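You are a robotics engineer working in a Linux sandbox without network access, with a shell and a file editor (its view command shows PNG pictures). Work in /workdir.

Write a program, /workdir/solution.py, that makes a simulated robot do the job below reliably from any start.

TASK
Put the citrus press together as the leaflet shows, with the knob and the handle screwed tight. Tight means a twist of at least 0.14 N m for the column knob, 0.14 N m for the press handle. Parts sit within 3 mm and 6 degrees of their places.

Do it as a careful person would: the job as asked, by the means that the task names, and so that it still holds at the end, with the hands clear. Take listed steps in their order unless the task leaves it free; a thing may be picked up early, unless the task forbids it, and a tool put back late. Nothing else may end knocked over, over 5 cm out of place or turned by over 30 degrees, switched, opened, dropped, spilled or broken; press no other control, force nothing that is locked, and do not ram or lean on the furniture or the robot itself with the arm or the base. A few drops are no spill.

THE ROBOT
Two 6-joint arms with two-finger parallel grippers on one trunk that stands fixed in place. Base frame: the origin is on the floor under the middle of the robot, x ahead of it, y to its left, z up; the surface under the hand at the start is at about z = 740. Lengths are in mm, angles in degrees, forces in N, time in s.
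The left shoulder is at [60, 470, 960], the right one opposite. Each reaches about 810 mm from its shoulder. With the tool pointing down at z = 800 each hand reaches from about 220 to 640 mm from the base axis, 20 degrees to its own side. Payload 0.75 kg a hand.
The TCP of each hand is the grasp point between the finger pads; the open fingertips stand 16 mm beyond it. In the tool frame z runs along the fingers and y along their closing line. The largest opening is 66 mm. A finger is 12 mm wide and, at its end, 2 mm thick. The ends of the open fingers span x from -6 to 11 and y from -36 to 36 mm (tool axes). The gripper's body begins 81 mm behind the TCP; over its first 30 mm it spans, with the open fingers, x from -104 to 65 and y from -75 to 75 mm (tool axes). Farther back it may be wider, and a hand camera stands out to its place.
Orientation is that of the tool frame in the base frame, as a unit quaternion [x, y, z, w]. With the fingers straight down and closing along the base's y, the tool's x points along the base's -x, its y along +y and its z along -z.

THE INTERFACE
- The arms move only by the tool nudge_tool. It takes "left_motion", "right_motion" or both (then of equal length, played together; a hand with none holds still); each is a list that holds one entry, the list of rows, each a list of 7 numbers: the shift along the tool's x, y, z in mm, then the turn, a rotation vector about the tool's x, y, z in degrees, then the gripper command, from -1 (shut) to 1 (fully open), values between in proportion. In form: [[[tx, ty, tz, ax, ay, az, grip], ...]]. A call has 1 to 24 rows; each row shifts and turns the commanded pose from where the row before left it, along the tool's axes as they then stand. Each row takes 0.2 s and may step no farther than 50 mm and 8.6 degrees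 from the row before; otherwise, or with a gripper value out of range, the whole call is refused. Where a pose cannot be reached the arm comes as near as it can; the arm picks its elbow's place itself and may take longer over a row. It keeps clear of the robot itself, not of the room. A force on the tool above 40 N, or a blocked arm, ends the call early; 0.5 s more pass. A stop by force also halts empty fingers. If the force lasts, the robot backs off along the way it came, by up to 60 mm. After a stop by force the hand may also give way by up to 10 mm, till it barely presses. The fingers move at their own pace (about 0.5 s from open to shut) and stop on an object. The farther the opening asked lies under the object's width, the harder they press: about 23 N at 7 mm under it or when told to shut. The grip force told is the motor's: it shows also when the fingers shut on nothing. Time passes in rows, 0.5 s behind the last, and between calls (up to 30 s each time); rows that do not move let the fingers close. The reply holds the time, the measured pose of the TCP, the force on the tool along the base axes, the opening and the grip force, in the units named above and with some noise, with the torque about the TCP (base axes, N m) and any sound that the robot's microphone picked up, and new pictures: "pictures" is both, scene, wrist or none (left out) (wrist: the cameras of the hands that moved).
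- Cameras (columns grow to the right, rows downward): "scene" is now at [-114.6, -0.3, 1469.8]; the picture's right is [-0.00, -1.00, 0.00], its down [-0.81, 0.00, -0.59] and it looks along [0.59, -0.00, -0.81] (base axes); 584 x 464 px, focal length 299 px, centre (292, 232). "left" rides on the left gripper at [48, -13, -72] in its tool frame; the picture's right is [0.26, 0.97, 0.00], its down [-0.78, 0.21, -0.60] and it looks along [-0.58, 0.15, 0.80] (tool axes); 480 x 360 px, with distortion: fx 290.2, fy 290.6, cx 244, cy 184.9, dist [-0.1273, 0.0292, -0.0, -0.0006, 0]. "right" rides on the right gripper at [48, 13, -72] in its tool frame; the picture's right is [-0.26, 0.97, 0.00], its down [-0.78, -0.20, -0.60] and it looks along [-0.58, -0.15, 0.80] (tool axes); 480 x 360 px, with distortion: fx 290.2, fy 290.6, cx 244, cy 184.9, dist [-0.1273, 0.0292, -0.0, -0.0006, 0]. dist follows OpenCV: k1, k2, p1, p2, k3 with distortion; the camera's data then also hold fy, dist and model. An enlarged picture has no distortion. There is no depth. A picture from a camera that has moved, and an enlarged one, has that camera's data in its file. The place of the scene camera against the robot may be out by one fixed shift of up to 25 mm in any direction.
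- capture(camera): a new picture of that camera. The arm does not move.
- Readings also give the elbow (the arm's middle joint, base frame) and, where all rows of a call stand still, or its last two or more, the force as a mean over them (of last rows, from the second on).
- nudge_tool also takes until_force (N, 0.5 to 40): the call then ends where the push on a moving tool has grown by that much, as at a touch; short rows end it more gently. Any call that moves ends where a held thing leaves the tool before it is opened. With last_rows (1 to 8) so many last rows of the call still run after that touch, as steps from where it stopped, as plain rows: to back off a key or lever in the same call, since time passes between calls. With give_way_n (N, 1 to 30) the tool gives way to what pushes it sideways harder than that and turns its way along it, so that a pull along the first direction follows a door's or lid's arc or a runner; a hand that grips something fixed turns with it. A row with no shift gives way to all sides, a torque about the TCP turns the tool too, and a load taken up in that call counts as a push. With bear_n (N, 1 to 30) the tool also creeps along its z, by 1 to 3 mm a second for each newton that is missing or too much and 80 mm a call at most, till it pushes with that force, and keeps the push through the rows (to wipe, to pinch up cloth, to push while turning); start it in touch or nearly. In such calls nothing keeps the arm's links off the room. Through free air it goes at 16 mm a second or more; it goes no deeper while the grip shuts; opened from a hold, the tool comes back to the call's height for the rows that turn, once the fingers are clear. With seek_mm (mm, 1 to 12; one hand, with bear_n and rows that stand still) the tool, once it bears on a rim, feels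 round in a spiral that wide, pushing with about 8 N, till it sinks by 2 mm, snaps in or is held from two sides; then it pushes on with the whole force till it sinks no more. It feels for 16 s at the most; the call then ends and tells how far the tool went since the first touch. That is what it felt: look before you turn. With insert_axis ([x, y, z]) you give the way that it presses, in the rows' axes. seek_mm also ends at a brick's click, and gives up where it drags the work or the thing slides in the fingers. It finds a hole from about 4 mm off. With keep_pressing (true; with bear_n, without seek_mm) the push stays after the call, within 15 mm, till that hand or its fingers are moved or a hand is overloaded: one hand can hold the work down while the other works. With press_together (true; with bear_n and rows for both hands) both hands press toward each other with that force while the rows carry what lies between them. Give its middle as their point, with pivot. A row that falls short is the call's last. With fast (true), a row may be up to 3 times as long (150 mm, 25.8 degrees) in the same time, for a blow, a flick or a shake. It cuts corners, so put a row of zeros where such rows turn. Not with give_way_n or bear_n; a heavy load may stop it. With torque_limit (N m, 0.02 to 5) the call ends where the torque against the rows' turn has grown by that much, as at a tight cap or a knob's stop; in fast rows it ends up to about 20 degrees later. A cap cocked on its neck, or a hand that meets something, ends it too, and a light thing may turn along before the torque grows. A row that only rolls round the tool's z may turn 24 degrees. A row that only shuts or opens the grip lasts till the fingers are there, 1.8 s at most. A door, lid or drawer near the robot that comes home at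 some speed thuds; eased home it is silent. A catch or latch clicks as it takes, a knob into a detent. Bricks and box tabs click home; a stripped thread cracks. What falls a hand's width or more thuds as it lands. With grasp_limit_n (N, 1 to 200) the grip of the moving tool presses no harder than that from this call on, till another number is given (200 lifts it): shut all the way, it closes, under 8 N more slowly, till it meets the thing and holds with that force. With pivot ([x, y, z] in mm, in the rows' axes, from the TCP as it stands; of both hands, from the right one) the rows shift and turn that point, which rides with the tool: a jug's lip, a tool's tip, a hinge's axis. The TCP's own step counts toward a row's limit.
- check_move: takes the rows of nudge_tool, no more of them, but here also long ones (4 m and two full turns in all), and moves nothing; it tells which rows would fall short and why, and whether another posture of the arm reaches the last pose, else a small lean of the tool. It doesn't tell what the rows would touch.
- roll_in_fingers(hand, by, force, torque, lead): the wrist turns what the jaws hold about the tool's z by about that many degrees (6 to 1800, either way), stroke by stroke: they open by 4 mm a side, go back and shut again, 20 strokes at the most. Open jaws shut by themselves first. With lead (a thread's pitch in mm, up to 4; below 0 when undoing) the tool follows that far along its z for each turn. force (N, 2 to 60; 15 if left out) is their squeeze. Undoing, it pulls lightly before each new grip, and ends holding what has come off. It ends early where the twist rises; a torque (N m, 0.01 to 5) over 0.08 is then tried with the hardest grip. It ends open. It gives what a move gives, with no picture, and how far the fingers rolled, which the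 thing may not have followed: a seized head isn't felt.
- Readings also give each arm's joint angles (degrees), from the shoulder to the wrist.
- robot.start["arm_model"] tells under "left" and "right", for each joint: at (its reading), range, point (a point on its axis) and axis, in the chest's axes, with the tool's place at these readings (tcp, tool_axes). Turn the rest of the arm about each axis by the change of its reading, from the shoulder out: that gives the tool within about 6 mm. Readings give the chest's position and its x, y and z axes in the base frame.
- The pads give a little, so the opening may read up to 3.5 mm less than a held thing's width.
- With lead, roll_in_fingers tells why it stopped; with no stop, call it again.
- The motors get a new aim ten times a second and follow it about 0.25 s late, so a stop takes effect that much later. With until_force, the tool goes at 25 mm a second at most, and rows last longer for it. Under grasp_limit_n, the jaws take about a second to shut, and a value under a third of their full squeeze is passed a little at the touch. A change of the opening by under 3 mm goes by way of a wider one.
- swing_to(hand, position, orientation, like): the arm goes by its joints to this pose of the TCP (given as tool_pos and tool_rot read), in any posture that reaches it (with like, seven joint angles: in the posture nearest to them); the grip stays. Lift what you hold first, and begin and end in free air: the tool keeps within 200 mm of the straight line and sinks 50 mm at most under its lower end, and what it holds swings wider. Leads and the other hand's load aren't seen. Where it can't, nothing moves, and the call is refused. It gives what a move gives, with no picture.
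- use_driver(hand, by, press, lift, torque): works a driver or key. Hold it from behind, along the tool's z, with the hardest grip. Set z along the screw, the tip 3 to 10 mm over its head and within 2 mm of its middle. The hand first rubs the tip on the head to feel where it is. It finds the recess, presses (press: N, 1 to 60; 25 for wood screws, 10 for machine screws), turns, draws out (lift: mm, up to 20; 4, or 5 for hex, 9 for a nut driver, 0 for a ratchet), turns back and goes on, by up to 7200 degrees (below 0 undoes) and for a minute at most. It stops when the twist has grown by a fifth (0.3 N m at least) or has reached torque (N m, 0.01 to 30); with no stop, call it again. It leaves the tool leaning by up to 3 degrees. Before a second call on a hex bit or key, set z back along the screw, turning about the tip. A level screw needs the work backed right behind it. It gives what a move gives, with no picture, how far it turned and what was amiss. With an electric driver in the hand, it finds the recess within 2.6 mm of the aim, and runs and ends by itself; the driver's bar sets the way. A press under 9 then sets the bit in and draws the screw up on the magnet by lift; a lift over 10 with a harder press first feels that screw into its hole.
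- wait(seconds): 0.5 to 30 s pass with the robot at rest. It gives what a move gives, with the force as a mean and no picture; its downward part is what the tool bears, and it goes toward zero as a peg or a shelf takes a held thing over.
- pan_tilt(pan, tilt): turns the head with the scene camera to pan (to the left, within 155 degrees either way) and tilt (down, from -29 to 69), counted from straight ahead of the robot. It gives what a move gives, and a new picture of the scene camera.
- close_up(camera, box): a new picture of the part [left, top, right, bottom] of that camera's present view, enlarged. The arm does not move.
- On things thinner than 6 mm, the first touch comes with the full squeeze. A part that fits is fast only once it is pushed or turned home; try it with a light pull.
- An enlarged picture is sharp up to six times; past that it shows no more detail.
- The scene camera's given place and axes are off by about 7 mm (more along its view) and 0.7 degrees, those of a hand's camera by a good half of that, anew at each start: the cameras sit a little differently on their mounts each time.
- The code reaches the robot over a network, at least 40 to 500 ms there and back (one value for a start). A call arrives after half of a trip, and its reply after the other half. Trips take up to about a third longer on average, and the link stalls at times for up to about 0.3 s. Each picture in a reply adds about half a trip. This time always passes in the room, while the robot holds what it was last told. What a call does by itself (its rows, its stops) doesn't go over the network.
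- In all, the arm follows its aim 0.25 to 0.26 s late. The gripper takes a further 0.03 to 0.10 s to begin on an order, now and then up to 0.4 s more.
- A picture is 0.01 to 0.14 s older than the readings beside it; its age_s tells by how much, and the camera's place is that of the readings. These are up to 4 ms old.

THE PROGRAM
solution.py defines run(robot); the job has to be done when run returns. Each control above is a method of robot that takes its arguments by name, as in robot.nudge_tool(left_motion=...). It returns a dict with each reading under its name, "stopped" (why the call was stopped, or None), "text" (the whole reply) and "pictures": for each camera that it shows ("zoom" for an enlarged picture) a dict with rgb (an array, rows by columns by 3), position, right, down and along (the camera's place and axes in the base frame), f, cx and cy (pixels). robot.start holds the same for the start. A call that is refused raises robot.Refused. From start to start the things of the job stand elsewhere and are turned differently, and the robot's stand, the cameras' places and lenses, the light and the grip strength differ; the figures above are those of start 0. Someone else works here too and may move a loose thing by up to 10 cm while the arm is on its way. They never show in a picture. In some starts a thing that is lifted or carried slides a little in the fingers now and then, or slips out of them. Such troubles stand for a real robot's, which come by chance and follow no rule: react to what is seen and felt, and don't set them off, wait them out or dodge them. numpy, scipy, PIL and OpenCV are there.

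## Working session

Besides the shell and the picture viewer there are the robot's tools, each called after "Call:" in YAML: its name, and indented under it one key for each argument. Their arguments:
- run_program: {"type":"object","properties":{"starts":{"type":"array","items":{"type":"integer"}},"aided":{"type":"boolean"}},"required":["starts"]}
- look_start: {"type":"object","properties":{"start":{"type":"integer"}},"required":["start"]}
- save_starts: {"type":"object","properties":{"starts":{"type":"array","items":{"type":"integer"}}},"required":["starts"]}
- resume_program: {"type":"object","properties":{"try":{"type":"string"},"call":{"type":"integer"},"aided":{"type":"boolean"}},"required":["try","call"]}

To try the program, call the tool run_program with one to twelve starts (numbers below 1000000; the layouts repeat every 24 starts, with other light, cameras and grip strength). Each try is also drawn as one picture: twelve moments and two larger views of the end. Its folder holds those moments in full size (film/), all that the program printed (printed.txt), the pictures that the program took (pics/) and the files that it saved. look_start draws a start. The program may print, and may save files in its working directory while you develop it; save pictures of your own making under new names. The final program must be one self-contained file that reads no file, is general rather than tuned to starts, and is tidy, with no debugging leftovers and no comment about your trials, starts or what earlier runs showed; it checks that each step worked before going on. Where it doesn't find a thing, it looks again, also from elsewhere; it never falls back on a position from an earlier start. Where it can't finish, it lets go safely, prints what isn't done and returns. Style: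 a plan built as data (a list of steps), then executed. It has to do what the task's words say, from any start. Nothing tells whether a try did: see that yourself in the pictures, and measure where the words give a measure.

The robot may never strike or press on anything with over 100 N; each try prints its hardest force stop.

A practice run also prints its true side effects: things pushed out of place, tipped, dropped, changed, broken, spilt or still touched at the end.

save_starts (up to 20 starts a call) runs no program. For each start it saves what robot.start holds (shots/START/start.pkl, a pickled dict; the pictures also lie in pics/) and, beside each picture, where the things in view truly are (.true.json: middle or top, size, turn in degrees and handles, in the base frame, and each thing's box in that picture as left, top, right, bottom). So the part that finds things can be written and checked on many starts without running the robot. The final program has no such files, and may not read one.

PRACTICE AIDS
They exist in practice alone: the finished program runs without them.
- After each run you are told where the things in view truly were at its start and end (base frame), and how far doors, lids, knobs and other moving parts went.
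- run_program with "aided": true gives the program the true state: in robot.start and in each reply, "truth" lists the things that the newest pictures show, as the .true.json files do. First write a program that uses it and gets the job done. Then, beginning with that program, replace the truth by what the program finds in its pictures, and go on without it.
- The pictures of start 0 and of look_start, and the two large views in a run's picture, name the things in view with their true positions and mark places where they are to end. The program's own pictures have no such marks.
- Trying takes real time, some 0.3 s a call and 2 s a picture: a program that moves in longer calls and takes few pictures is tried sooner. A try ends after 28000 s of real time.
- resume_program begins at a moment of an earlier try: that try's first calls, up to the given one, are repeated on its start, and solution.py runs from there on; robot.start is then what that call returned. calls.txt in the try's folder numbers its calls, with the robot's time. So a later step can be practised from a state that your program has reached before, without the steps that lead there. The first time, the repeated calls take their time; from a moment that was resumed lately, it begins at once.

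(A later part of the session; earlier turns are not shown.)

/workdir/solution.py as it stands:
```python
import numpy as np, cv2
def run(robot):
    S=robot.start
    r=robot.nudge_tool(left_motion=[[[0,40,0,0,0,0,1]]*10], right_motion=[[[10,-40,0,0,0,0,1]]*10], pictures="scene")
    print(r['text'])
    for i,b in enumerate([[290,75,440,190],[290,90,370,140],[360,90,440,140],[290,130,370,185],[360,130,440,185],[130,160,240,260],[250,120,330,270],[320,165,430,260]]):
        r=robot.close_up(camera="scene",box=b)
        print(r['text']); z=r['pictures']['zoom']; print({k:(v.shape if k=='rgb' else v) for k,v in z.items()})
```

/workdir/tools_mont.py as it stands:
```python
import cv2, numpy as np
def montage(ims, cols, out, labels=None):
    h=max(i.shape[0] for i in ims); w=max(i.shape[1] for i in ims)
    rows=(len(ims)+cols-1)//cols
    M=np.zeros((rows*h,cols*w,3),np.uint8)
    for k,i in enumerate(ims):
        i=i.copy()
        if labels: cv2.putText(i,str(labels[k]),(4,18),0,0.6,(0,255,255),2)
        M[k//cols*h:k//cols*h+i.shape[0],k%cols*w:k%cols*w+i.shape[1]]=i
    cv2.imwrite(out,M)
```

View /workdir/tmp/a.png

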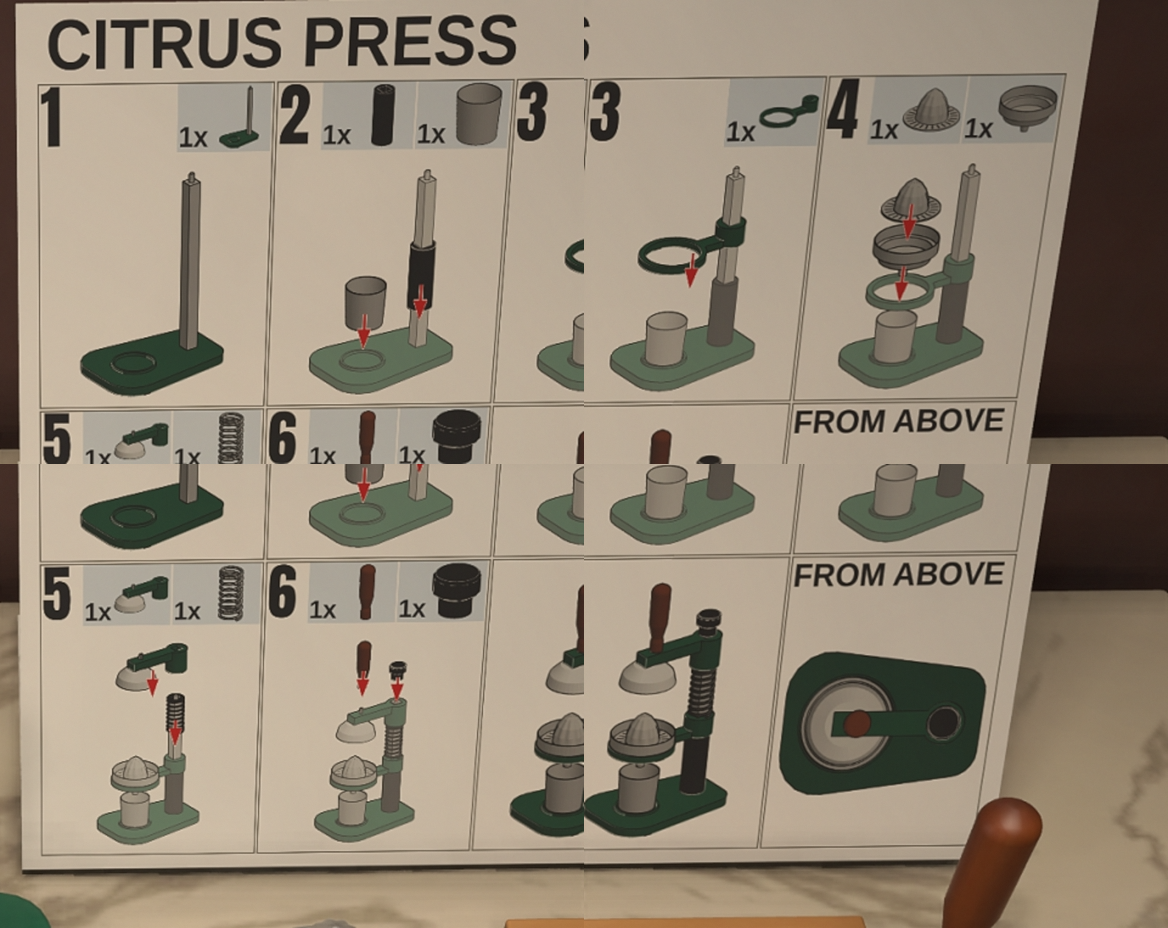

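View /workdir/tmp/b.png

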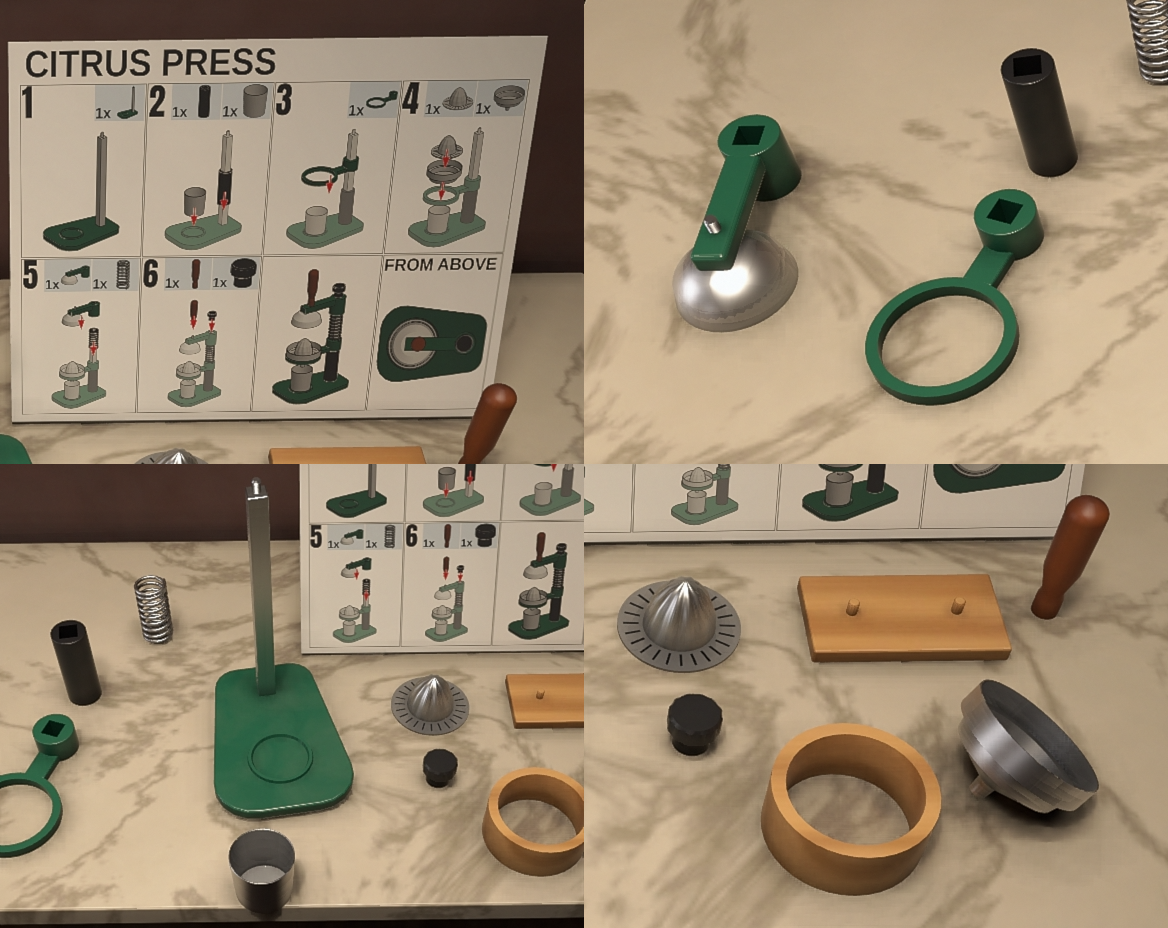

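View /workdir/runs/003_start0/film.png

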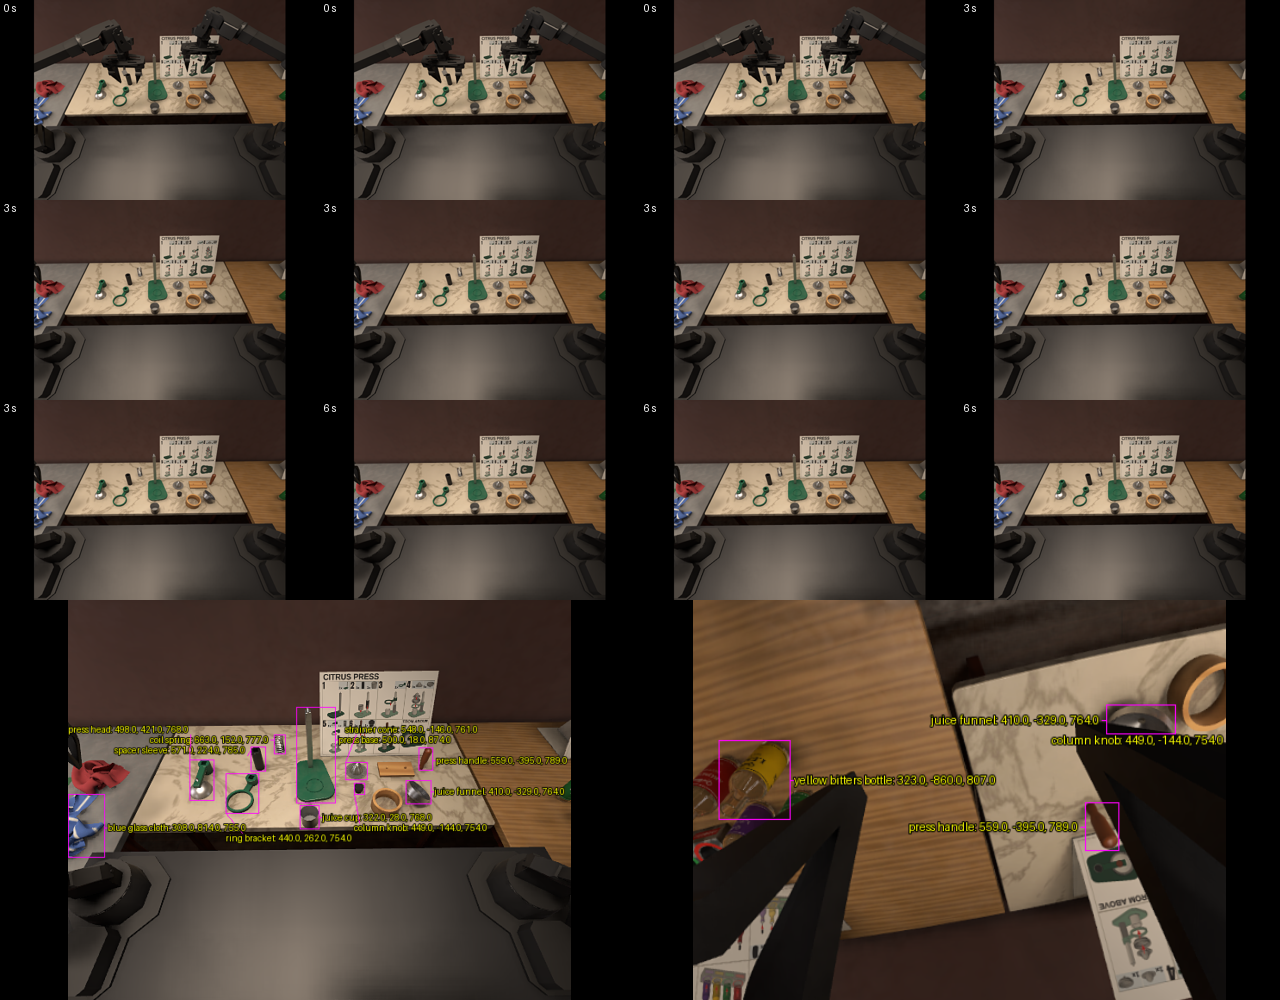

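```bash
mkdir -p /workdir/dev; cd /workdir; cat > dev/kin0.py <<'E'
import numpy as np
from scipy.spatial.transform import Rotation as Rot
def rx(a):
    c,s=np.cos(a),np.sin(a); return np.array([[1,0,0],[0,c,-s],[0,s,c]])
def ry(a):
    c,s=np.cos(a),np.sin(a); return np.array([[c,0,s],[0,1,0],[-s,0,c]])
def rz(a):
    c,s=np.cos(a),np.sin(a); return np.array([[c,-s,0],[s,c,0],[0,0,1]])
def pose(R=np.eye(3),p=(0,0,0)):
    T=np.eye(4);T[:3,:3]=R;T[:3,3]=p;return T
def poe(m,q):
    T=np.eye(4)
    for p,a,q0,qq in zip(m['point'],m['axis'],m['at'],q):
        a=np.array(a,float)
        if not a.any(): continue
        R=Rot.from_rotvec(a/np.linalg.norm(a)*np.radians(qq-q0)).as_matrix(); p=np.array(p)
        T=T@pose(R,p-R@p)
    return pose(p=(0,0,960))@T@pose(np.array(m['tool_axes']).T,m['tcp'])
def fk(side,q):
    s=1 if side=='left' else -1
    q=np.radians(q)
    T=pose(rz(-s*q[0]),(60,470*s,960))@pose(ry(q[1]))@pose(ry(q[3]-np.pi/2),(59.55,0,300))@pose(rx(-s*q[4]),(300,0,0))@pose(ry(q[5]))@pose(rx(-s*q[6]))@pose(ry(np.pi/2),(199.7,0,0))
    return T
E
python3 -c "
import sys; sys.path.insert(0,'dev')
from kin0 import *
import pickle
np.set_printoptions(precision=2,suppress=True)
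for s in range(0,24,3):
  S=pickle.load(open(f'shots/{s}/start.pkl','rb'))
  for h in ('left','right'):
    T=fk(h,S[h+'_joint angles']); R=Rot.from_quat(S[h+'_tool_rot'])
    print(s,h,T[:3,3]-S[h+'_tool_pos'],np.degrees((R.inv()*Rot.from_matrix(T[:3,:3])).as_rotvec()))
S=pickle.load(open(f'shots/0/start.pkl','rb'))
for h in ('left','right'):
  q=[-16.2,-28.2,0,110.5,30.3,68.4,-46.4]
  print(poe(S['arm_model'][h],q),fk(h,q),sep='\n')
"

```

```text
0 left [-0.29 -0.24  0.19] [-0.1  0.1  0.1]
0 right [-0.46  0.27 -0.45] [ 0.16  0.17 -0.1 ]
3 left [-0.1  -0.14  0.28] [-0.02  0.02  0.  ]
3 right [-0.08 -0.29 -0.25] [0.12 0.19 0.01]
6 left [-0.45 -0.09  0.23] [0.04 0.13 0.1 ]
6 right [-0.41 -0.18 -0.  ] [ 0.06 -0.04 -0.09]
9 left [0.19 0.39 0.17] [-0.13  0.07  0.01]
9 right [-0.28 -0.22  0.01] [-0.04  0.1   0.03]
12 left [-0.2   0.32 -0.07] [0.02 0.09 0.1 ]
12 right [-0.02 -0.29 -0.16] [-0.02  0.09  0.01]
15 left [-0.37  0.5   0.12] [-0.04  0.04  0.02]
15 right [-0.39  0.1  -0.34] [ 0.01  0.18 -0.1 ]
18 left [ 0.17 -0.07 -0.31] [-0.04  0.13  0.11]
18 right [-0.48  0.12  0.11] [0.03 0.08 0.02]
21 left [-0.08  0.08  0.11] [-0.    0.07  0.04]
21 right [-0.2  -0.08  0.26] [-0.04  0.05  0.01]
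[[  -0.67    0.45    0.58  376.51]
 [   0.32    0.89   -0.32  464.4 ]
 [  -0.67   -0.03   -0.75 1143.67]
 [   0.      0.      0.      1.  ]]
[[  -0.67    0.45    0.58  376.47]
 [   0.32    0.89   -0.32  464.39]
 [  -0.67   -0.03   -0.75 1143.71]
 [   0.      0.      0.      1.  ]]
[[  -0.67   -0.45    0.59  376.6 ]
 [  -0.32    0.89    0.32 -464.42]
 [  -0.67    0.03   -0.75 1143.81]
 [   0.      0.      0.      1.  ]]
[[  -0.67   -0.45    0.58  376.47]
 [  -0.32    0.89    0.32 -464.39]
 [  -0.67    0.03   -0.75 1143.71]
 [   0.      0.      0.      1.  ]]
```

```bash
cd /workdir; cat >> dev/kin0.py <<'E'
LIM=np.array([[-175,175],[-104,70],[0,0],[2,178],[-175,175],[-105,126],[-175,175]])
def ik(side,T):
    s=1 if side=='left' else -1
    w=T[:3,3]-199.7*T[:3,2]-np.array([60,470*s,960])
    az=np.arctan2(w[1],w[0]); r=np.hypot(w[0],w[1]); d=np.hypot(r,w[2])
    a=np.hypot(59.55,300); b=300
    if d>a+b-1: return []
    A=np.arccos((a*a+d*d-b*b)/(2*a*d)); B=np.arccos((b*b+d*d-a*a)/(2*b*d)); el=np.arctan2(w[2],r)
    q1=np.pi/2-(el+A)-np.arctan2(59.55,300); pitch=B-el; q3=pitch-q1+np.pi/2
    M=(rz(az)@ry(pitch)).T@T[:3,:3]@ry(-np.pi/2)
    out=[]
    for sg in (1,-1):
        q5=sg*np.arccos(np.clip(M[0,0],-1,1))
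        q4=np.arctan2(sg*M[1,0],-sg*M[2,0]); q6=np.arctan2(sg*M[0,1],sg*M[0,2])
        q=np.degrees([-s*az,q1,0,q3,-s*q4,q5,-s*q6])
        if (q>=LIM[:,0]).all() and (q<=LIM[:,1]).all(): out.append(q)
    return out
def tool(p,yaw,tilt=0,roll=0):
    # fingers lean from straight down toward the heading yaw
    return pose(rz(np.radians(yaw))@ry(np.pi-np.radians(tilt))@rz(np.radians(roll)),p)
def read(r,h): return pose(Rot.from_quat(r[h+'_tool_rot']).as_matrix(),r[h+'_tool_pos'])
E
cat > dev/exp1.py <<'E'
import pickle, time
LOG=[]
def run(robot):
    def call(name,**k):
        t=time.time()
        try: r=getattr(robot,name)(**k)
        except robot.Refused as e:
            print(name,'REFUSED',e); return None
        LOG.append((name,k,r)); 
        if name not in('close_up','capture'): print(len(LOG),name,round(time.time()-t,2),r['t'],r['stopped'])
        return r
    def swing(h,T):
        qs=ik(h,T)
        if not qs: print('no ik'); return None
        q=min(qs,key=lambda q:abs(q[4]))
        r=call('swing_to',hand=h,position=T[:3,3].tolist(),orientation=Rot.from_matrix(T[:3,:3]).as_quat().tolist(),like=q.tolist())
        if r: print('   ',np.round(q,1),np.round(np.array(r[h+'_joint angles'])-q,1),np.round(r[h+'_tool_pos']-T[:3,3],1),r[h+'_wrist_force'])
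        return r
    LOG.append(('start',{},robot.start))
    r=swing('left',tool((250,560,1090),20)); print(r['text'])
    swing('right',tool((250,-560,1090),-20))
    r=call('capture',camera='scene'); c=r['pictures']['scene']
    def zoom(cam,c,p,n):
        d=np.array(p)-c['position']; u=c['cx']+c['f']*d@c['right']/(d@c['along']); v=c['cy']+c['f']*d@c['down']/(d@c['along'])
        H,W=c['rgb'].shape[:2]
        return call('close_up',camera=cam,box=[u-W/2/n,v-H/2/n,u+W/2/n,v+H/2/n])
    for p in [(480,380,740),(480,50,740),(480,-280,740)]: zoom('scene',c,p,3)
    for t in robot.start['truth']: print(t)
    for p in [(480,20,760),(560,25,930),(322,28,768),(600,200,785),(440,262,754),(410,-290,764),(500,-146,761),(498,421,768),(559,-345,789)]: zoom('scene',c,p,7.5)
    rng=np.random.default_rng(0)
    for h,s in (('left',1),('right',-1)):
        n=0
        while n<22:
            p=np.array([rng.uniform(330,600 if s>0 else 500),s*rng.uniform(150,400),rng.uniform(890,990)])
            az=np.degrees(np.arctan2(p[1]-470*s,p[0]-60))
            T=tool(p,az+rng.uniform(-35,35),rng.uniform(-15,40),rng.choice([0,0,90,-90,150,-150])+rng.uniform(-20,20))
            if not ik(h,T): continue
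            if T[2,:3]@[-.58,0,.8]>-.6: continue
            if swing(h,T):
                call('capture',camera=h); n+=1
        swing(h,tool((250,560*s,1090),20*s))
    pickle.dump(LOG,open('log.pkl','wb'))
E
cat dev/kin0.py dev/exp1.py > solution.py; python3 -c "
import sys; sys.path.insert(0,'dev')
from kin0 import *
for h in ('left','right'):
  for q in ([-16.2,-28.2,0,110.5,30.3,68.4,-46.4],[16.2,28.2,0,60.5,-130.3,-68.4,146.4]): print(ik(h,fk(h,q)))
print(tool((0,0,0),0))
"
```

```text
[array([-16.2, -28.2,   0. , 110.5,  30.3,  68.4, -46.4]), array([ -16.2,  -28.2,    0. ,  110.5, -149.7,  -68.4,  133.6])]
[array([ 16.2,  28.2,   0. ,  60.5,  49.7,  68.4, -33.6]), array([  16.2,   28.2,    0. ,   60.5, -130.3,  -68.4,  146.4])]
[array([-16.2, -28.2,   0. , 110.5,  30.3,  68.4, -46.4]), array([ -16.2,  -28.2,    0. ,  110.5, -149.7,  -68.4,  133.6])]
[array([ 16.2,  28.2,   0. ,  60.5,  49.7,  68.4, -33.6]), array([  16.2,   28.2,    0. ,   60.5, -130.3,  -68.4,  146.4])]
[[-1.0000000e+00  0.0000000e+00  1.2246468e-16  0.0000000e+00]
 [ 0.0000000e+00  1.0000000e+00  0.0000000e+00  0.0000000e+00]
 [-1.2246468e-16  0.0000000e+00 -1.0000000e+00  0.0000000e+00]
 [ 0.0000000e+00  0.0000000e+00  0.0000000e+00  1.0000000e+00]]
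```

Call:
run_program:
  starts: [0]
  aided: true

```text
start 0: the program ran to its end; ended at 158 s after 105 calls; force stops 0; side effects: none; picture: runs/004_start0/film.png
truly, at the start (base frame, mm): press base middle [500.0, 18.0, 874.0], turned -81.0 degrees; juice cup middle [322.0, 28.0, 768.0], turned 64.0 degrees; spacer sleeve middle [571.0, 224.0, 785.0], turned -171.0 degrees; ring bracket middle [440.0, 262.0, 754.0], turned -110.0 degrees; juice funnel middle [410.0, -329.0, 764.0], turned -159.0 degrees; strainer cone middle [548.0, -146.0, 761.0], turned 117.0 degrees; coil spring middle [663.0, 152.0, 777.0], turned -63.0 degrees; press head middle [498.0, 421.0, 768.0], turned -90.0 degrees; column knob middle [449.0, -144.0, 754.0], turned -97.0 degrees; press handle middle [559.0, -395.0, 789.0], turned -16.0 degrees; drying ring middle [381.0, -229.0, 760.0], turned 90.0 degrees; peg board middle [548.0, -295.0, 751.0], turned -90.0 degrees
truly, at the end (base frame, mm): press base middle [500.0, 18.0, 874.0], turned -81.0 degrees; juice cup middle [322.0, 28.0, 768.0], turned 64.0 degrees; spacer sleeve middle [571.0, 224.0, 785.0], turned -171.0 degrees; ring bracket middle [440.0, 262.0, 754.0], turned -110.0 degrees; juice funnel middle [410.0, -329.0, 764.0], turned -159.0 degrees; strainer cone middle [548.0, -146.0, 761.0], turned 117.0 degrees; coil spring middle [663.0, 152.0, 777.0], turned -63.0 degrees; press head middle [498.0, 421.0, 768.0], turned -90.0 degrees; column knob middle [449.0, -144.0, 754.0], turned -97.0 degrees; press handle middle [559.0, -395.0, 789.0], turned -16.0 degrees; blue glass cloth middle [308.0, 814.0, 755.0]; yellow bitters bottle middle [323.0, -860.0, 807.0], turned 6.0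 degrees; green bitters bottle middle [413.0, -860.0, 807.0], turned -6.0 degrees
5.5] [-0.1  2.5  0.  -0.1 -0.   0.2 -0.3] [ -0.1  -0.9 -20.6] [13.5, 10.2, 0.7]
76 swing_to 0.96 112.3 None
    [ 19.9  17.4   0.   97.3   1.5  76.8 140.1] [ 0.1  2.   0.  -0.1  0.3 -0.7  0.2] [  0.2   1.9 -13.5] [12.2, 4.3, -3.1]
78 swing_to 1.23 114.4 None
    [  7.6  -8.2   0.  128.3  25.5  40.8 111.9] [ 0.1  1.8  0.  -0.2 -0.3  0.3  0.2] [ -1.2   0.2 -10.4] [11.3, 2.0, 1.2]
80 swing_to 1.34 116.5 None
    [ 41.2   9.2   0.  113.4  15.2  41.1 155.9] [-0.3 -0.   0.   0.9  0.4  0.1 -0.4] [-3.3 -4.6 -4.3] [-6.5, -7.4, 1.2]
82 swing_to 1.46 118.7 None
    [ 32.3  12.1   0.   94.3  -0.8  60.6 105. ] [ 0.2 -0.   0.   1.1  0.3 -0.4  0.2] [-4.3 -0.3 -5.7] [-11.2, -7.5, -2.5]
84 swing_to 2.64 123.1 None
    [  28.6   -3.3    0.   125.     6.6   47.6 -131.2] [ 0.2  1.7  0.  -0.  -0.2  0.1  0.2] [ -2.2  -0.5 -10. ] [11.0, 6.2, -1.2]
86 swing_to 1.28 125.1 None
    [  12.    11.     0.   101.5    9.8   51.3 -174.2] [ 0.2 -0.   0.   0.9 -0.1 -0.2  0.2] [-4.3 -0.1 -5. ] [-11.5, -2.4, -2.1]
88 swing_to 4.05 130.8 None
    [ 35.7  32.8   0.   58.5  -0.4  85.8 169.7] [-0.1  0.5  0.   0.4  0.   0.1 -0.3] [-1.1 -1.7 -6.4] [-16.2, -13.3, -5.4]
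90 swing_to 2.23 135.6 None
    [ 37.9   0.2   0.  109.1 -17.4  52.  -94.5] [-0.1  2.1  0.  -0.1 -0.   0.3  0.3] [  0.5  -0.2 -14.5] [10.3, 8.9, 0.0]
92 swing_to 2.92 140.5 None
    [ 31.2  20.2   0.   79.8  -1.7  75.3 172. ] [ 0.2  0.1  0.   1.  -0.2 -0.4 -0.3] [-3.2 -1.2 -6. ] [-13.3, -8.0, -4.8]
94 swing_to 1.64 143.8 None
    [ 30.3  -3.2   0.  135.8  35.6  21.5  21.3] [ 0.1  1.8  0.  -0.3 -0.5  0.5  0.4] [ -2.4  -0.2 -10.7] [9.6, 6.2, -3.7]
96 swing_to 1.2 146.1 None
    [14.6  5.4  0.  97.5  3.9 69.6 -8. ] [ 0.2  0.1  0.   0.8  0.1 -0.1  0.1] [-3.5  0.5 -5.2] [-11.8, -2.3, -3.4]
98 swing_to 2.07 149.2 None
    [  21.   -12.1    0.   124.9   -2.2   34.8 -138.2] [-0.2  1.8  0.  -0.1 -0.1  0.3  0.5] [  0.4  -1.3 -11.9] [11.8, 3.5, 0.9]
100 swing_to 1.0 151.1 None
    [  23.7   -2.1    0.   115.    -3.7   61.6 -119. ] [-0.1 -0.1  0.   0.8  0.  -0.3 -0.2] [-3.3 -1.9 -3.8] [-10.7, -5.0, -2.1]
102 swing_to 1.03 153.7 None
    [ 20.2   4.2   0.  110.2 -20.3  48.2 -26.4] [ 0.1  0.1  0.   0.8  0.2  0.3 -0.5] [-5.2 -0.7 -5.4] [-11.2, -3.6, -0.4]
104 swing_to 1.23 155.9 None
    [ 17.4   8.6   0.   92.7   1.   84.1 -84.5] [ 0.2  0.1  0.   0.9 -0.4 -0.3  0. ] [-2.4 -0.9 -4.3] [-12.4, -3.2, -3.9]
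106 swing_to 1.6 158.3 None
    [-25.3 -27.9   0.  110.8   0.   97.   -5.3] [ 0.5  1.3  0.  -0.1 -0.1 -0.2 -0.1] [ 4.4 -0.1 -4.1] [8.8, -3.2, 3.9]
```

```bash
cd /workdir; ls runs; d=$(ls -d runs/* | tail -1); ls $d; cat $d/printed.txt | cut -c1-200
```

```text
003_start0
004_start0
calls.txt
film
film.png
log.pkl
pics
printed.txt
solution.py
2 swing_to 2.22 2.6 None
    [-25.3 -27.9   0.  110.8   0.   97.   -5.3] [ 0.4  1.2  0.  -0.  -0.1  0.2  0.3] [ 2.5 -0.5 -4.2] [8.9, 3.0, 6.4]
t: 2.6
left_tool_pos: [252.5, 559.5, 1085.8]
left_tool_rot: [-0.173, 0.985, -0.002, -0.011]
left_wrist_force: [8.9, 3.0, 6.4]
left_ft_torque: [-0.17, 0.19, 0.04]
left_finger_gap: 66.1
left_finger_force: 0.1
left_joint angles: [-24.9, -26.7, 0.0, 110.8, -0.1, 97.2, -5.0]
left_elbow: [-11.0, 436.5, 1255.9]
right_tool_pos: [315.6, -160.3, 1097.5]
right_tool_rot: [0.0, 1.0, -0.004, -0.004]
right_wrist_force: [0.6, 1.9, 2.6]
right_ft_torque: [-0.07, -0.04, -0.03]
right_finger_gap: 65.9
right_finger_force: 0.2
right_joint angles: [50.5, 9.6, 0.0, 70.6, 0.1, 100.6, 50.4]
right_elbow: [125.9, -385.9, 1246.6]
chest position: [0.2, -0.1, 960.0]
chest axes: [[1.0, 0.0, 0.0], [0.0, 1.0, 0.0], [0.0, 0.0, 1.0]]
head pan, tilt: [-0.2, 54.1]
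3 swing_to 2.17 5.1 None
    [-25.3 -27.9   0.  110.8   0.   97.   -5.3] [ 0.4  1.3  0.  -0.1 -0.1  0.3  0.5] [ 2.8  0.4 -4. ] [8.9, -3.7, 6.9]
{'name': 'press base', 'centre': [500.0, 18.0, 874.0], 'size': [138.0, 195.0, 268.0], 'yaw': -81.0, 'tilt': 0, 'foot_top_z': [740.0, 1008.0]}
{'name': 'juice cup', 'centre': [322.0, 28.0, 768.0], 'size': [58.0, 58.0, 56.0], 'yaw': 64.0, 'tilt': 0, 'foot_top_z': [740.0, 796.0]}
{'name': 'spacer sleeve', 'centre': [571.0, 224.0, 785.0], 'size': [36.0, 36.0, 90.0], 'yaw': -171.0, 'tilt': 0, 'foot_top_z': [740.0, 830.0]}
{'name': 'ring bracket', 'centre': [440.0, 262.0, 754.0], 'size': [96.0, 164.0, 28.0], 'yaw': -110.0, 'tilt': 0, 'foot_top_z': [740.0, 768.0]}
{'name': 'juice funnel', 'centre': [410.0, -329.0, 764.0], 'size': [93.0, 93.0, 52.0], 'yaw': -159.0, 'tilt': 37, 'foot_top_z': [715.0, 812.0]}
{'name': 'strainer cone', 'centre': [548.0, -146.0, 761.0], 'size': [83.0, 83.0, 43.0], 'yaw': 117.0, 'tilt': 0, 'foot_top_z': [740.0, 783.0]}
{'name': 'coil spring', 'centre': [663.0, 152.0, 777.0], 'size': [36.0, 36.0, 75.0], 'yaw': -63.0, 'tilt': 0, 'foot_top_z': [740.0, 815.0]}
{'name': 'press head', 'centre': [498.0, 421.0, 768.0], 'size': [80.0, 156.0, 56.0], 'yaw': -90.0, 'tilt': 0, 'foot_top_z': [740.0, 796.0]}
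{'name': 'column knob', 'centre': [449.0, -144.0, 754.0], 'size': [34.0, 34.0, 29.0], 'yaw': -97.0, 'tilt': 0, 'foot_top_z': [740.0, 769.0]}
{'name': 'press handle', 'centre': [559.0, -395.0, 789.0], 'size': [27.0, 27.0, 98.0], 'yaw': -16.0, 'tilt': 0, 'foot_top_z': [740.0, 838.0]}
{'name': 'drying ring', 'centre': [381.0, -229.0, 760.0], 'size': [98.0, 98.0, 40.0], 'yaw': 90.0, 'tilt': 0, 'foot_top_z': [740.0, 780.0]}
{'name': 'peg board', 'centre': [548.0, -295.0, 751.0], 'size': [130.0, 70.0, 22.0], 'yaw': -90.0, 'tilt': 0, 'foot_top_z': [740.0, 762.0]}
17 swing_to 1.96 12.8 None
    [22.4 22.3  0.  97.1 29.7 41.3 25.3] [-0.2  0.1  0.   0.8 -0.5  0.5 -0.3] [-5.3  4.1 -6.3] [-11.3, 4.4, 1.3]
19 swing_to 2.03 15.9 None
    [ 19.5  44.6   0.   36.8   5.5 112.5 157.3] [ 0.2  0.3  0.   0.7  0.  -0.4 -0.1] [-1.1 -1.1 -6.1] [-23.8, 8.0, -5.8]
21 swing_to 2.33 19.2 None
    [ 31.   -8.3   0.  131.7 -10.6  44.3  40. ] [-0.1  1.6  0.  -0.2  0.1  0.4  0.3] [-1.   1.3 -8.4] [10.7, -5.5, -2.3]
23 swing_to 2.33 22.7 None
    [   9.6   23.9    0.    79.1   -5.8   54.7 -120.7] [ 0.2  0.2  0.   0.9 -0.1 -0.1  0.3] [-3.7 -0.7 -7.4] [-15.6, 1.9, -3.3]
25 swing_to 1.16 24.8 None
    [  21.8   14.     0.   106.     1.6   26.1 -109.9] [-0.2  2.5  0.  -0.1 -0.   0.1 -0.5] [ -1.    2.1 -21.2] [13.7, -5.7, -3.2]
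27 swing_to 1.24 26.8 None
    [  26.    11.8    0.   101.7   -0.5   62.9 -158.6] [-0.2  2.2  0.   0.8  0.1 -0.5  0.1] [ -3.7   3.  -19.3] [1.6, -1.4, -7.9]
29 swing_to 2.23 29.9 None
    [ 33.9  -1.6   0.  130.3 -29.2  29.8 -25.9] [-0.2  1.7  0.   0.   0.3  0.2 -0.7] [ -1.7   2.5 -11.4] [10.0, -6.9, -3.3]
31 swing_to 1.85 33.4 None
    [ 29.6  47.3   0.   42.5   4.3  81.4 134.5] [ 0.2  0.2  0.   1.2 -0.2 -0.4 -0.1] [-2.7  1.  -8.4] [-20.5, 12.3, -3.2]
33 swing_to 3.52 38.8 None
    [  32.4   -0.9    0.   123.1 -166.6  -44.4   -4.3] [ 0.1  2.   0.  -0.2  0.3  0.1 -0. ] [ -0.8  -0.4 -11.3] [9.7, -7.4, -3.6]
35 swing_to 3.03 43.6 None
    [ 31.4  49.2   0.   27.3  -1.5 112.6  63.5] [ 0.2  1.   0.  -0.7 -0.2  0.7 -0.2] [-0.8 -0.2 -6.5] [-21.0, 12.0, -6.6]
37 swing_to 2.22 46.8 None
    [ 10.8   0.5   0.  115.3   2.9  45.2  62.2] [ 0.1  2.2  0.  -0.3  0.2  0.6 -0.3] [ -1.3  -0.6 -13.6] [12.7, -3.3, -1.5]
39 swing_to 1.81 49.3 None
    [21.3 33.8  0.  59.3  0.1 72.7  3.2] [-0.2  0.3  0.   0.7  0.1  0.1  0.3] [-2.2  2.2 -7.2] [-17.5, 7.2, -4.5]
41 swing_to 1.69 52.7 None
    [ 11.6  12.9   0.   91.5  16.   55.  153.8] [ 0.1  2.6  0.  -0.2 -0.2  0.4 -0.3] [  0.2  -0.1 -20.3] [15.9, -3.6, 0.2]
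43 swing_to 2.58 56.8 None
    [ 38.2  35.7   0.   61.  -28.7  56.8 -57.5] [-0.1  0.5  0.   0.3  0.4  0.3 -0.2] [-1.7  1.8 -9.2] [-15.0, 11.3, -2.2]
45 swing_to 1.45 59.1 None
    [  25.5   17.     0.    92.5    5.9   81.9 -128.8] [ 0.2  2.5  0.  -0.3 -0.5 -0.3  0.5] [  0.6  -0.4 -16.2] [12.5, -6.2, -2.5]
47 swing_to 1.39 61.4 None
    [  29.8   -6.2    0.   132.7   -7.1   41.3 -141.2] [-0.   1.7  0.  -0.2 -0.2  0.2  0.4] [-1.6  1.3 -8.7] [9.8, -4.6, -2.7]
49 swing_to 3.29 66.3 None
    [ 19.7  -5.3   0.  129.9   2.5  47.  133.9] [ 0.1  0.7  0.   0.7  0.  -0.1 -0.4] [-5.   1.4 -7.5] [-2.2, 0.1, -3.7]
51 swing_to 1.44 68.7 None
    [ 38.5  19.9   0.   78.8  -2.5  89.1 140.7] [-0.1 -0.2  0.   1.2  0.3 -0.6 -0.2] [-2.5  2.2 -4.6] [-10.9, 8.9, -3.9]
53 swing_to 3.19 73.2 None
    [ 23.   21.6   0.   77.3  -0.1  80.2 -98.5] [ 0.2  0.3  0.   0.6 -0.1  0.3  0.2] [-3.5  0.4 -5.2] [-8.4, 2.8, -0.2]
55 swing_to 1.18 75.3 None
    [ 10.9  10.7   0.  104.3  -1.8  47.4 -98.7] [ 0.3  2.3  0.  -0.1 -0.2  0.4  0.3] [ -2.2  -1.2 -17.5] [13.8, -3.3, -1.3]
57 swing_to 2.84 79.8 None
    [ 24.9  -7.5   0.  119.4  27.1  48.1 139.8] [-0.2  1.8  0.  -0.   0.1 -0.2 -0.9] [  1.9   1.  -11.9] [11.5, -4.5, -1.4]
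59 swing_to 2.63 84.1 None
    [ 40.    7.3   0.  113.2  -0.   59.4 -87.4] [ 0.   0.1  0.   0.6  0.  -0.   0.6] [-3.   2.5 -3.5] [-7.8, 6.7, -0.6]
61 swing_to 1.61 86.8 None
    [-25.3 -27.9   0.  110.8   0.   97.   -5.3] [ 0.1  1.6  0.   0.6 -0.1 -0.  -0.6] [ 1.5  0.7 -8.5] [3.1, -0.3, -7.3]
62 swing_to 2.17 89.5 None
    [ 35.   29.8   0.   63.2  -3.2  82.  121.9] [-0.2  0.3  0.   0.6  0.3  0.5 -0.4] [-2.5 -3.6 -6.5] [-13.7, -10.0, -3.3]
64 swing_to 1.73 91.9 None
    [ 21.    7.6   0.  114.7 -23.3  29.  143.8] [ 0.1  2.2  0.  -0.3  0.4  0.6 -0.4] [ -2.4   0.1 -16.9] [12.1, 5.4, -3.9]
66 swing_to 1.88 94.9 None
    [32.8 17.3  0.  80.4  1.1 87.1 24.8] [-0.2  0.2  0.   0.8 -0.3 -0.3  0.1] [-0.9 -2.7 -5.5] [-12.2, -8.7, -4.5]
68 swing_to 1.93 98.1 None
    [  5.6  -8.6   0.  120.9  19.8  39.2 164. ] [ 0.2  1.8  0.  -0.1 -0.3  0.3 -0.1] [ -0.2   1.  -12.3] [12.6, 2.1, 0.9]
70 swing_to 2.09 103.1 None
    [  29.1   -5.9    0.   116.3   -3.2   63.5 -121.2] [-0.2 -0.   0.   0.8  0.3 -0.4 -0.2] [-2.8 -2.  -4.1] [-8.8, -6.5, -3.8]
72 swing_to 1.33 105.4 None
    [  36.5   29.     0.    71.4   -0.3   89.7 -132.2] [-0.2  0.1  0.   1.  -0.  -0.4  0.1] [-1.5 -3.1 -5. ] [-12.7, -10.1, -3.0]
74 swing_to 3.18 110.5 None
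    [ 36.6  17.2   0.   86.5  11.9  62.9 155.5] [-0.1  2.5  0.  -0.1 -0.   0.2 -0.3] [ -0.1  -0.9 -20.6] [13.5, 10.2, 0.7]
76 swing_to 0.96 112.3 None
    [ 19.9  17.4   0.   97.3   1.5  76.8 140.1] [ 0.1  2.   0.  -0.1  0.3 -0.7  0.2] [  0.2   1.9 -13.5] [12.2, 4.3, -3.1]
78 swing_to 1.23 114.4 None
    [  7.6  -8.2   0.  128.3  25.5  40.8 111.9] [ 0.1  1.8  0.  -0.2 -0.3  0.3  0.2] [ -1.2   0.2 -10.4] [11.3, 2.0, 1.2]
80 swing_to 1.34 116.5 None
    [ 41.2   9.2   0.  113.4  15.2  41.1 155.9] [-0.3 -0.   0.   0.9  0.4  0.1 -0.4] [-3.3 -4.6 -4.3] [-6.5, -7.4, 1.2]
82 swing_to 1.46 118.7 None
    [ 32.3  12.1   0.   94.3  -0.8  60.6 105. ] [ 0.2 -0.   0.   1.1  0.3 -0.4  0.2] [-4.3 -0.3 -5.7] [-11.2, -7.5, -2.5]
84 swing_to 2.64 123.1 None
    [  28.6   -3.3    0.   125.     6.6   47.6 -131.2] [ 0.2  1.7  0.  -0.  -0.2  0.1  0.2] [ -2.2  -0.5 -10. ] [11.0, 6.2, -1.2]
86 swing_to 1.28 125.1 None
    [  12.    11.     0.   101.5    9.8   51.3 -174.2] [ 0.2 -0.   0.   0.9 -0.1 -0.2  0.2] [-4.3 -0.1 -5. ] [-11.5, -2.4, -2.1]
88 swing_to 4.05 130.8 None
    [ 35.7  32.8   0.   58.5  -0.4  85.8 169.7] [-0.1  0.5  0.   0.4  0.   0.1 -0.3] [-1.1 -1.7 -6.4] [-16.2, -13.3, -5.4]
90 swing_to 2.23 135.6 None
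    [ 37.9   0.2   0.  109.1 -17.4  52.  -94.5] [-0.1  2.1  0.  -0.1 -0.   0.3  0.3] [  0.5  -0.2 -14.5] [10.3, 8.9, 0.0]
92 swing_to 2.92 140.5 None
    [ 31.2  20.2   0.   79.8  -1.7  75.3 172. ] [ 0.2  0.1  0.   1.  -0.2 -0.4 -0.3] [-3.2 -1.2 -6. ] [-13.3, -8.0, -4.8]
94 swing_to 1.64 143.8 None
    [ 30.3  -3.2   0.  135.8  35.6  21.5  21.3] [ 0.1  1.8  0.  -0.3 -0.5  0.5  0.4] [ -2.4  -0.2 -10.7] [9.6, 6.2, -3.7]
96 swing_to 1.2 146.1 None
    [14.6  5.4  0.  97.5  3.9 69.6 -8. ] [ 0.2  0.1  0.   0.8  0.1 -0.1  0.1] [-3.5  0.5 -5.2] [-11.8, -2.3, -3.4]
98 swing_to 2.07 149.2 None
    [  21.   -12.1    0.   124.9   -2.2   34.8 -138.2] [-0.2  1.8  0.  -0.1 -0.1  0.3  0.5] [  0.4  -1.3 -11.9] [11.8, 3.5, 0.9]
100 swing_to 1.0 151.1 None
    [  23.7   -2.1    0.   115.    -3.7   61.6 -119. ] [-0.1 -0.1  0.   0.8  0.  -0.3 -0.2] [-3.3 -1.9 -3.8] [-10.7, -5.0, -2.1]
102 swing_to 1.03 153.7 None
    [ 20.2   4.2   0.  110.2 -20.3  48.2 -26.4] [ 0.1  0.1  0.   0.8  0.2  0.3 -0.5] [-5.2 -0.7 -5.4] [-11.2, -3.6, -0.4]
104 swing_to 1.23 155.9 None
    [ 17.4   8.6   0.   92.7   1.   84.1 -84.5] [ 0.2  0.1  0.   0.9 -0.4 -0.3  0. ] [-2.4 -0.9 -4.3] [-12.4, -3.2, -3.9]
106 swing_to 1.6 158.3 None
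    [-25.3 -27.9   0.  110.8   0.   97.   -5.3] [ 0.5  1.3  0.  -0.1 -0.1 -0.2 -0.1] [ 4.4 -0.1 -4.1] [8.8, -3.2, 3.9]
```

```bash
cd /workdir; python3 -c "
from tools_mont import *
import glob
fs=sorted(glob.glob('runs/004_start0/pics/*zoom*.png'));print(len(fs))
montage([cv2.imread(f) for f in fs[3:]],3,'tmp/a.png')
fs=sorted(glob.glob('runs/004_start0/pics/*left*.png'))[1:13]
montage([cv2.imread(f) for f in fs],4,'tmp/b.png',[f[-12:-9] for f in fs])
"
```

```text
12
```

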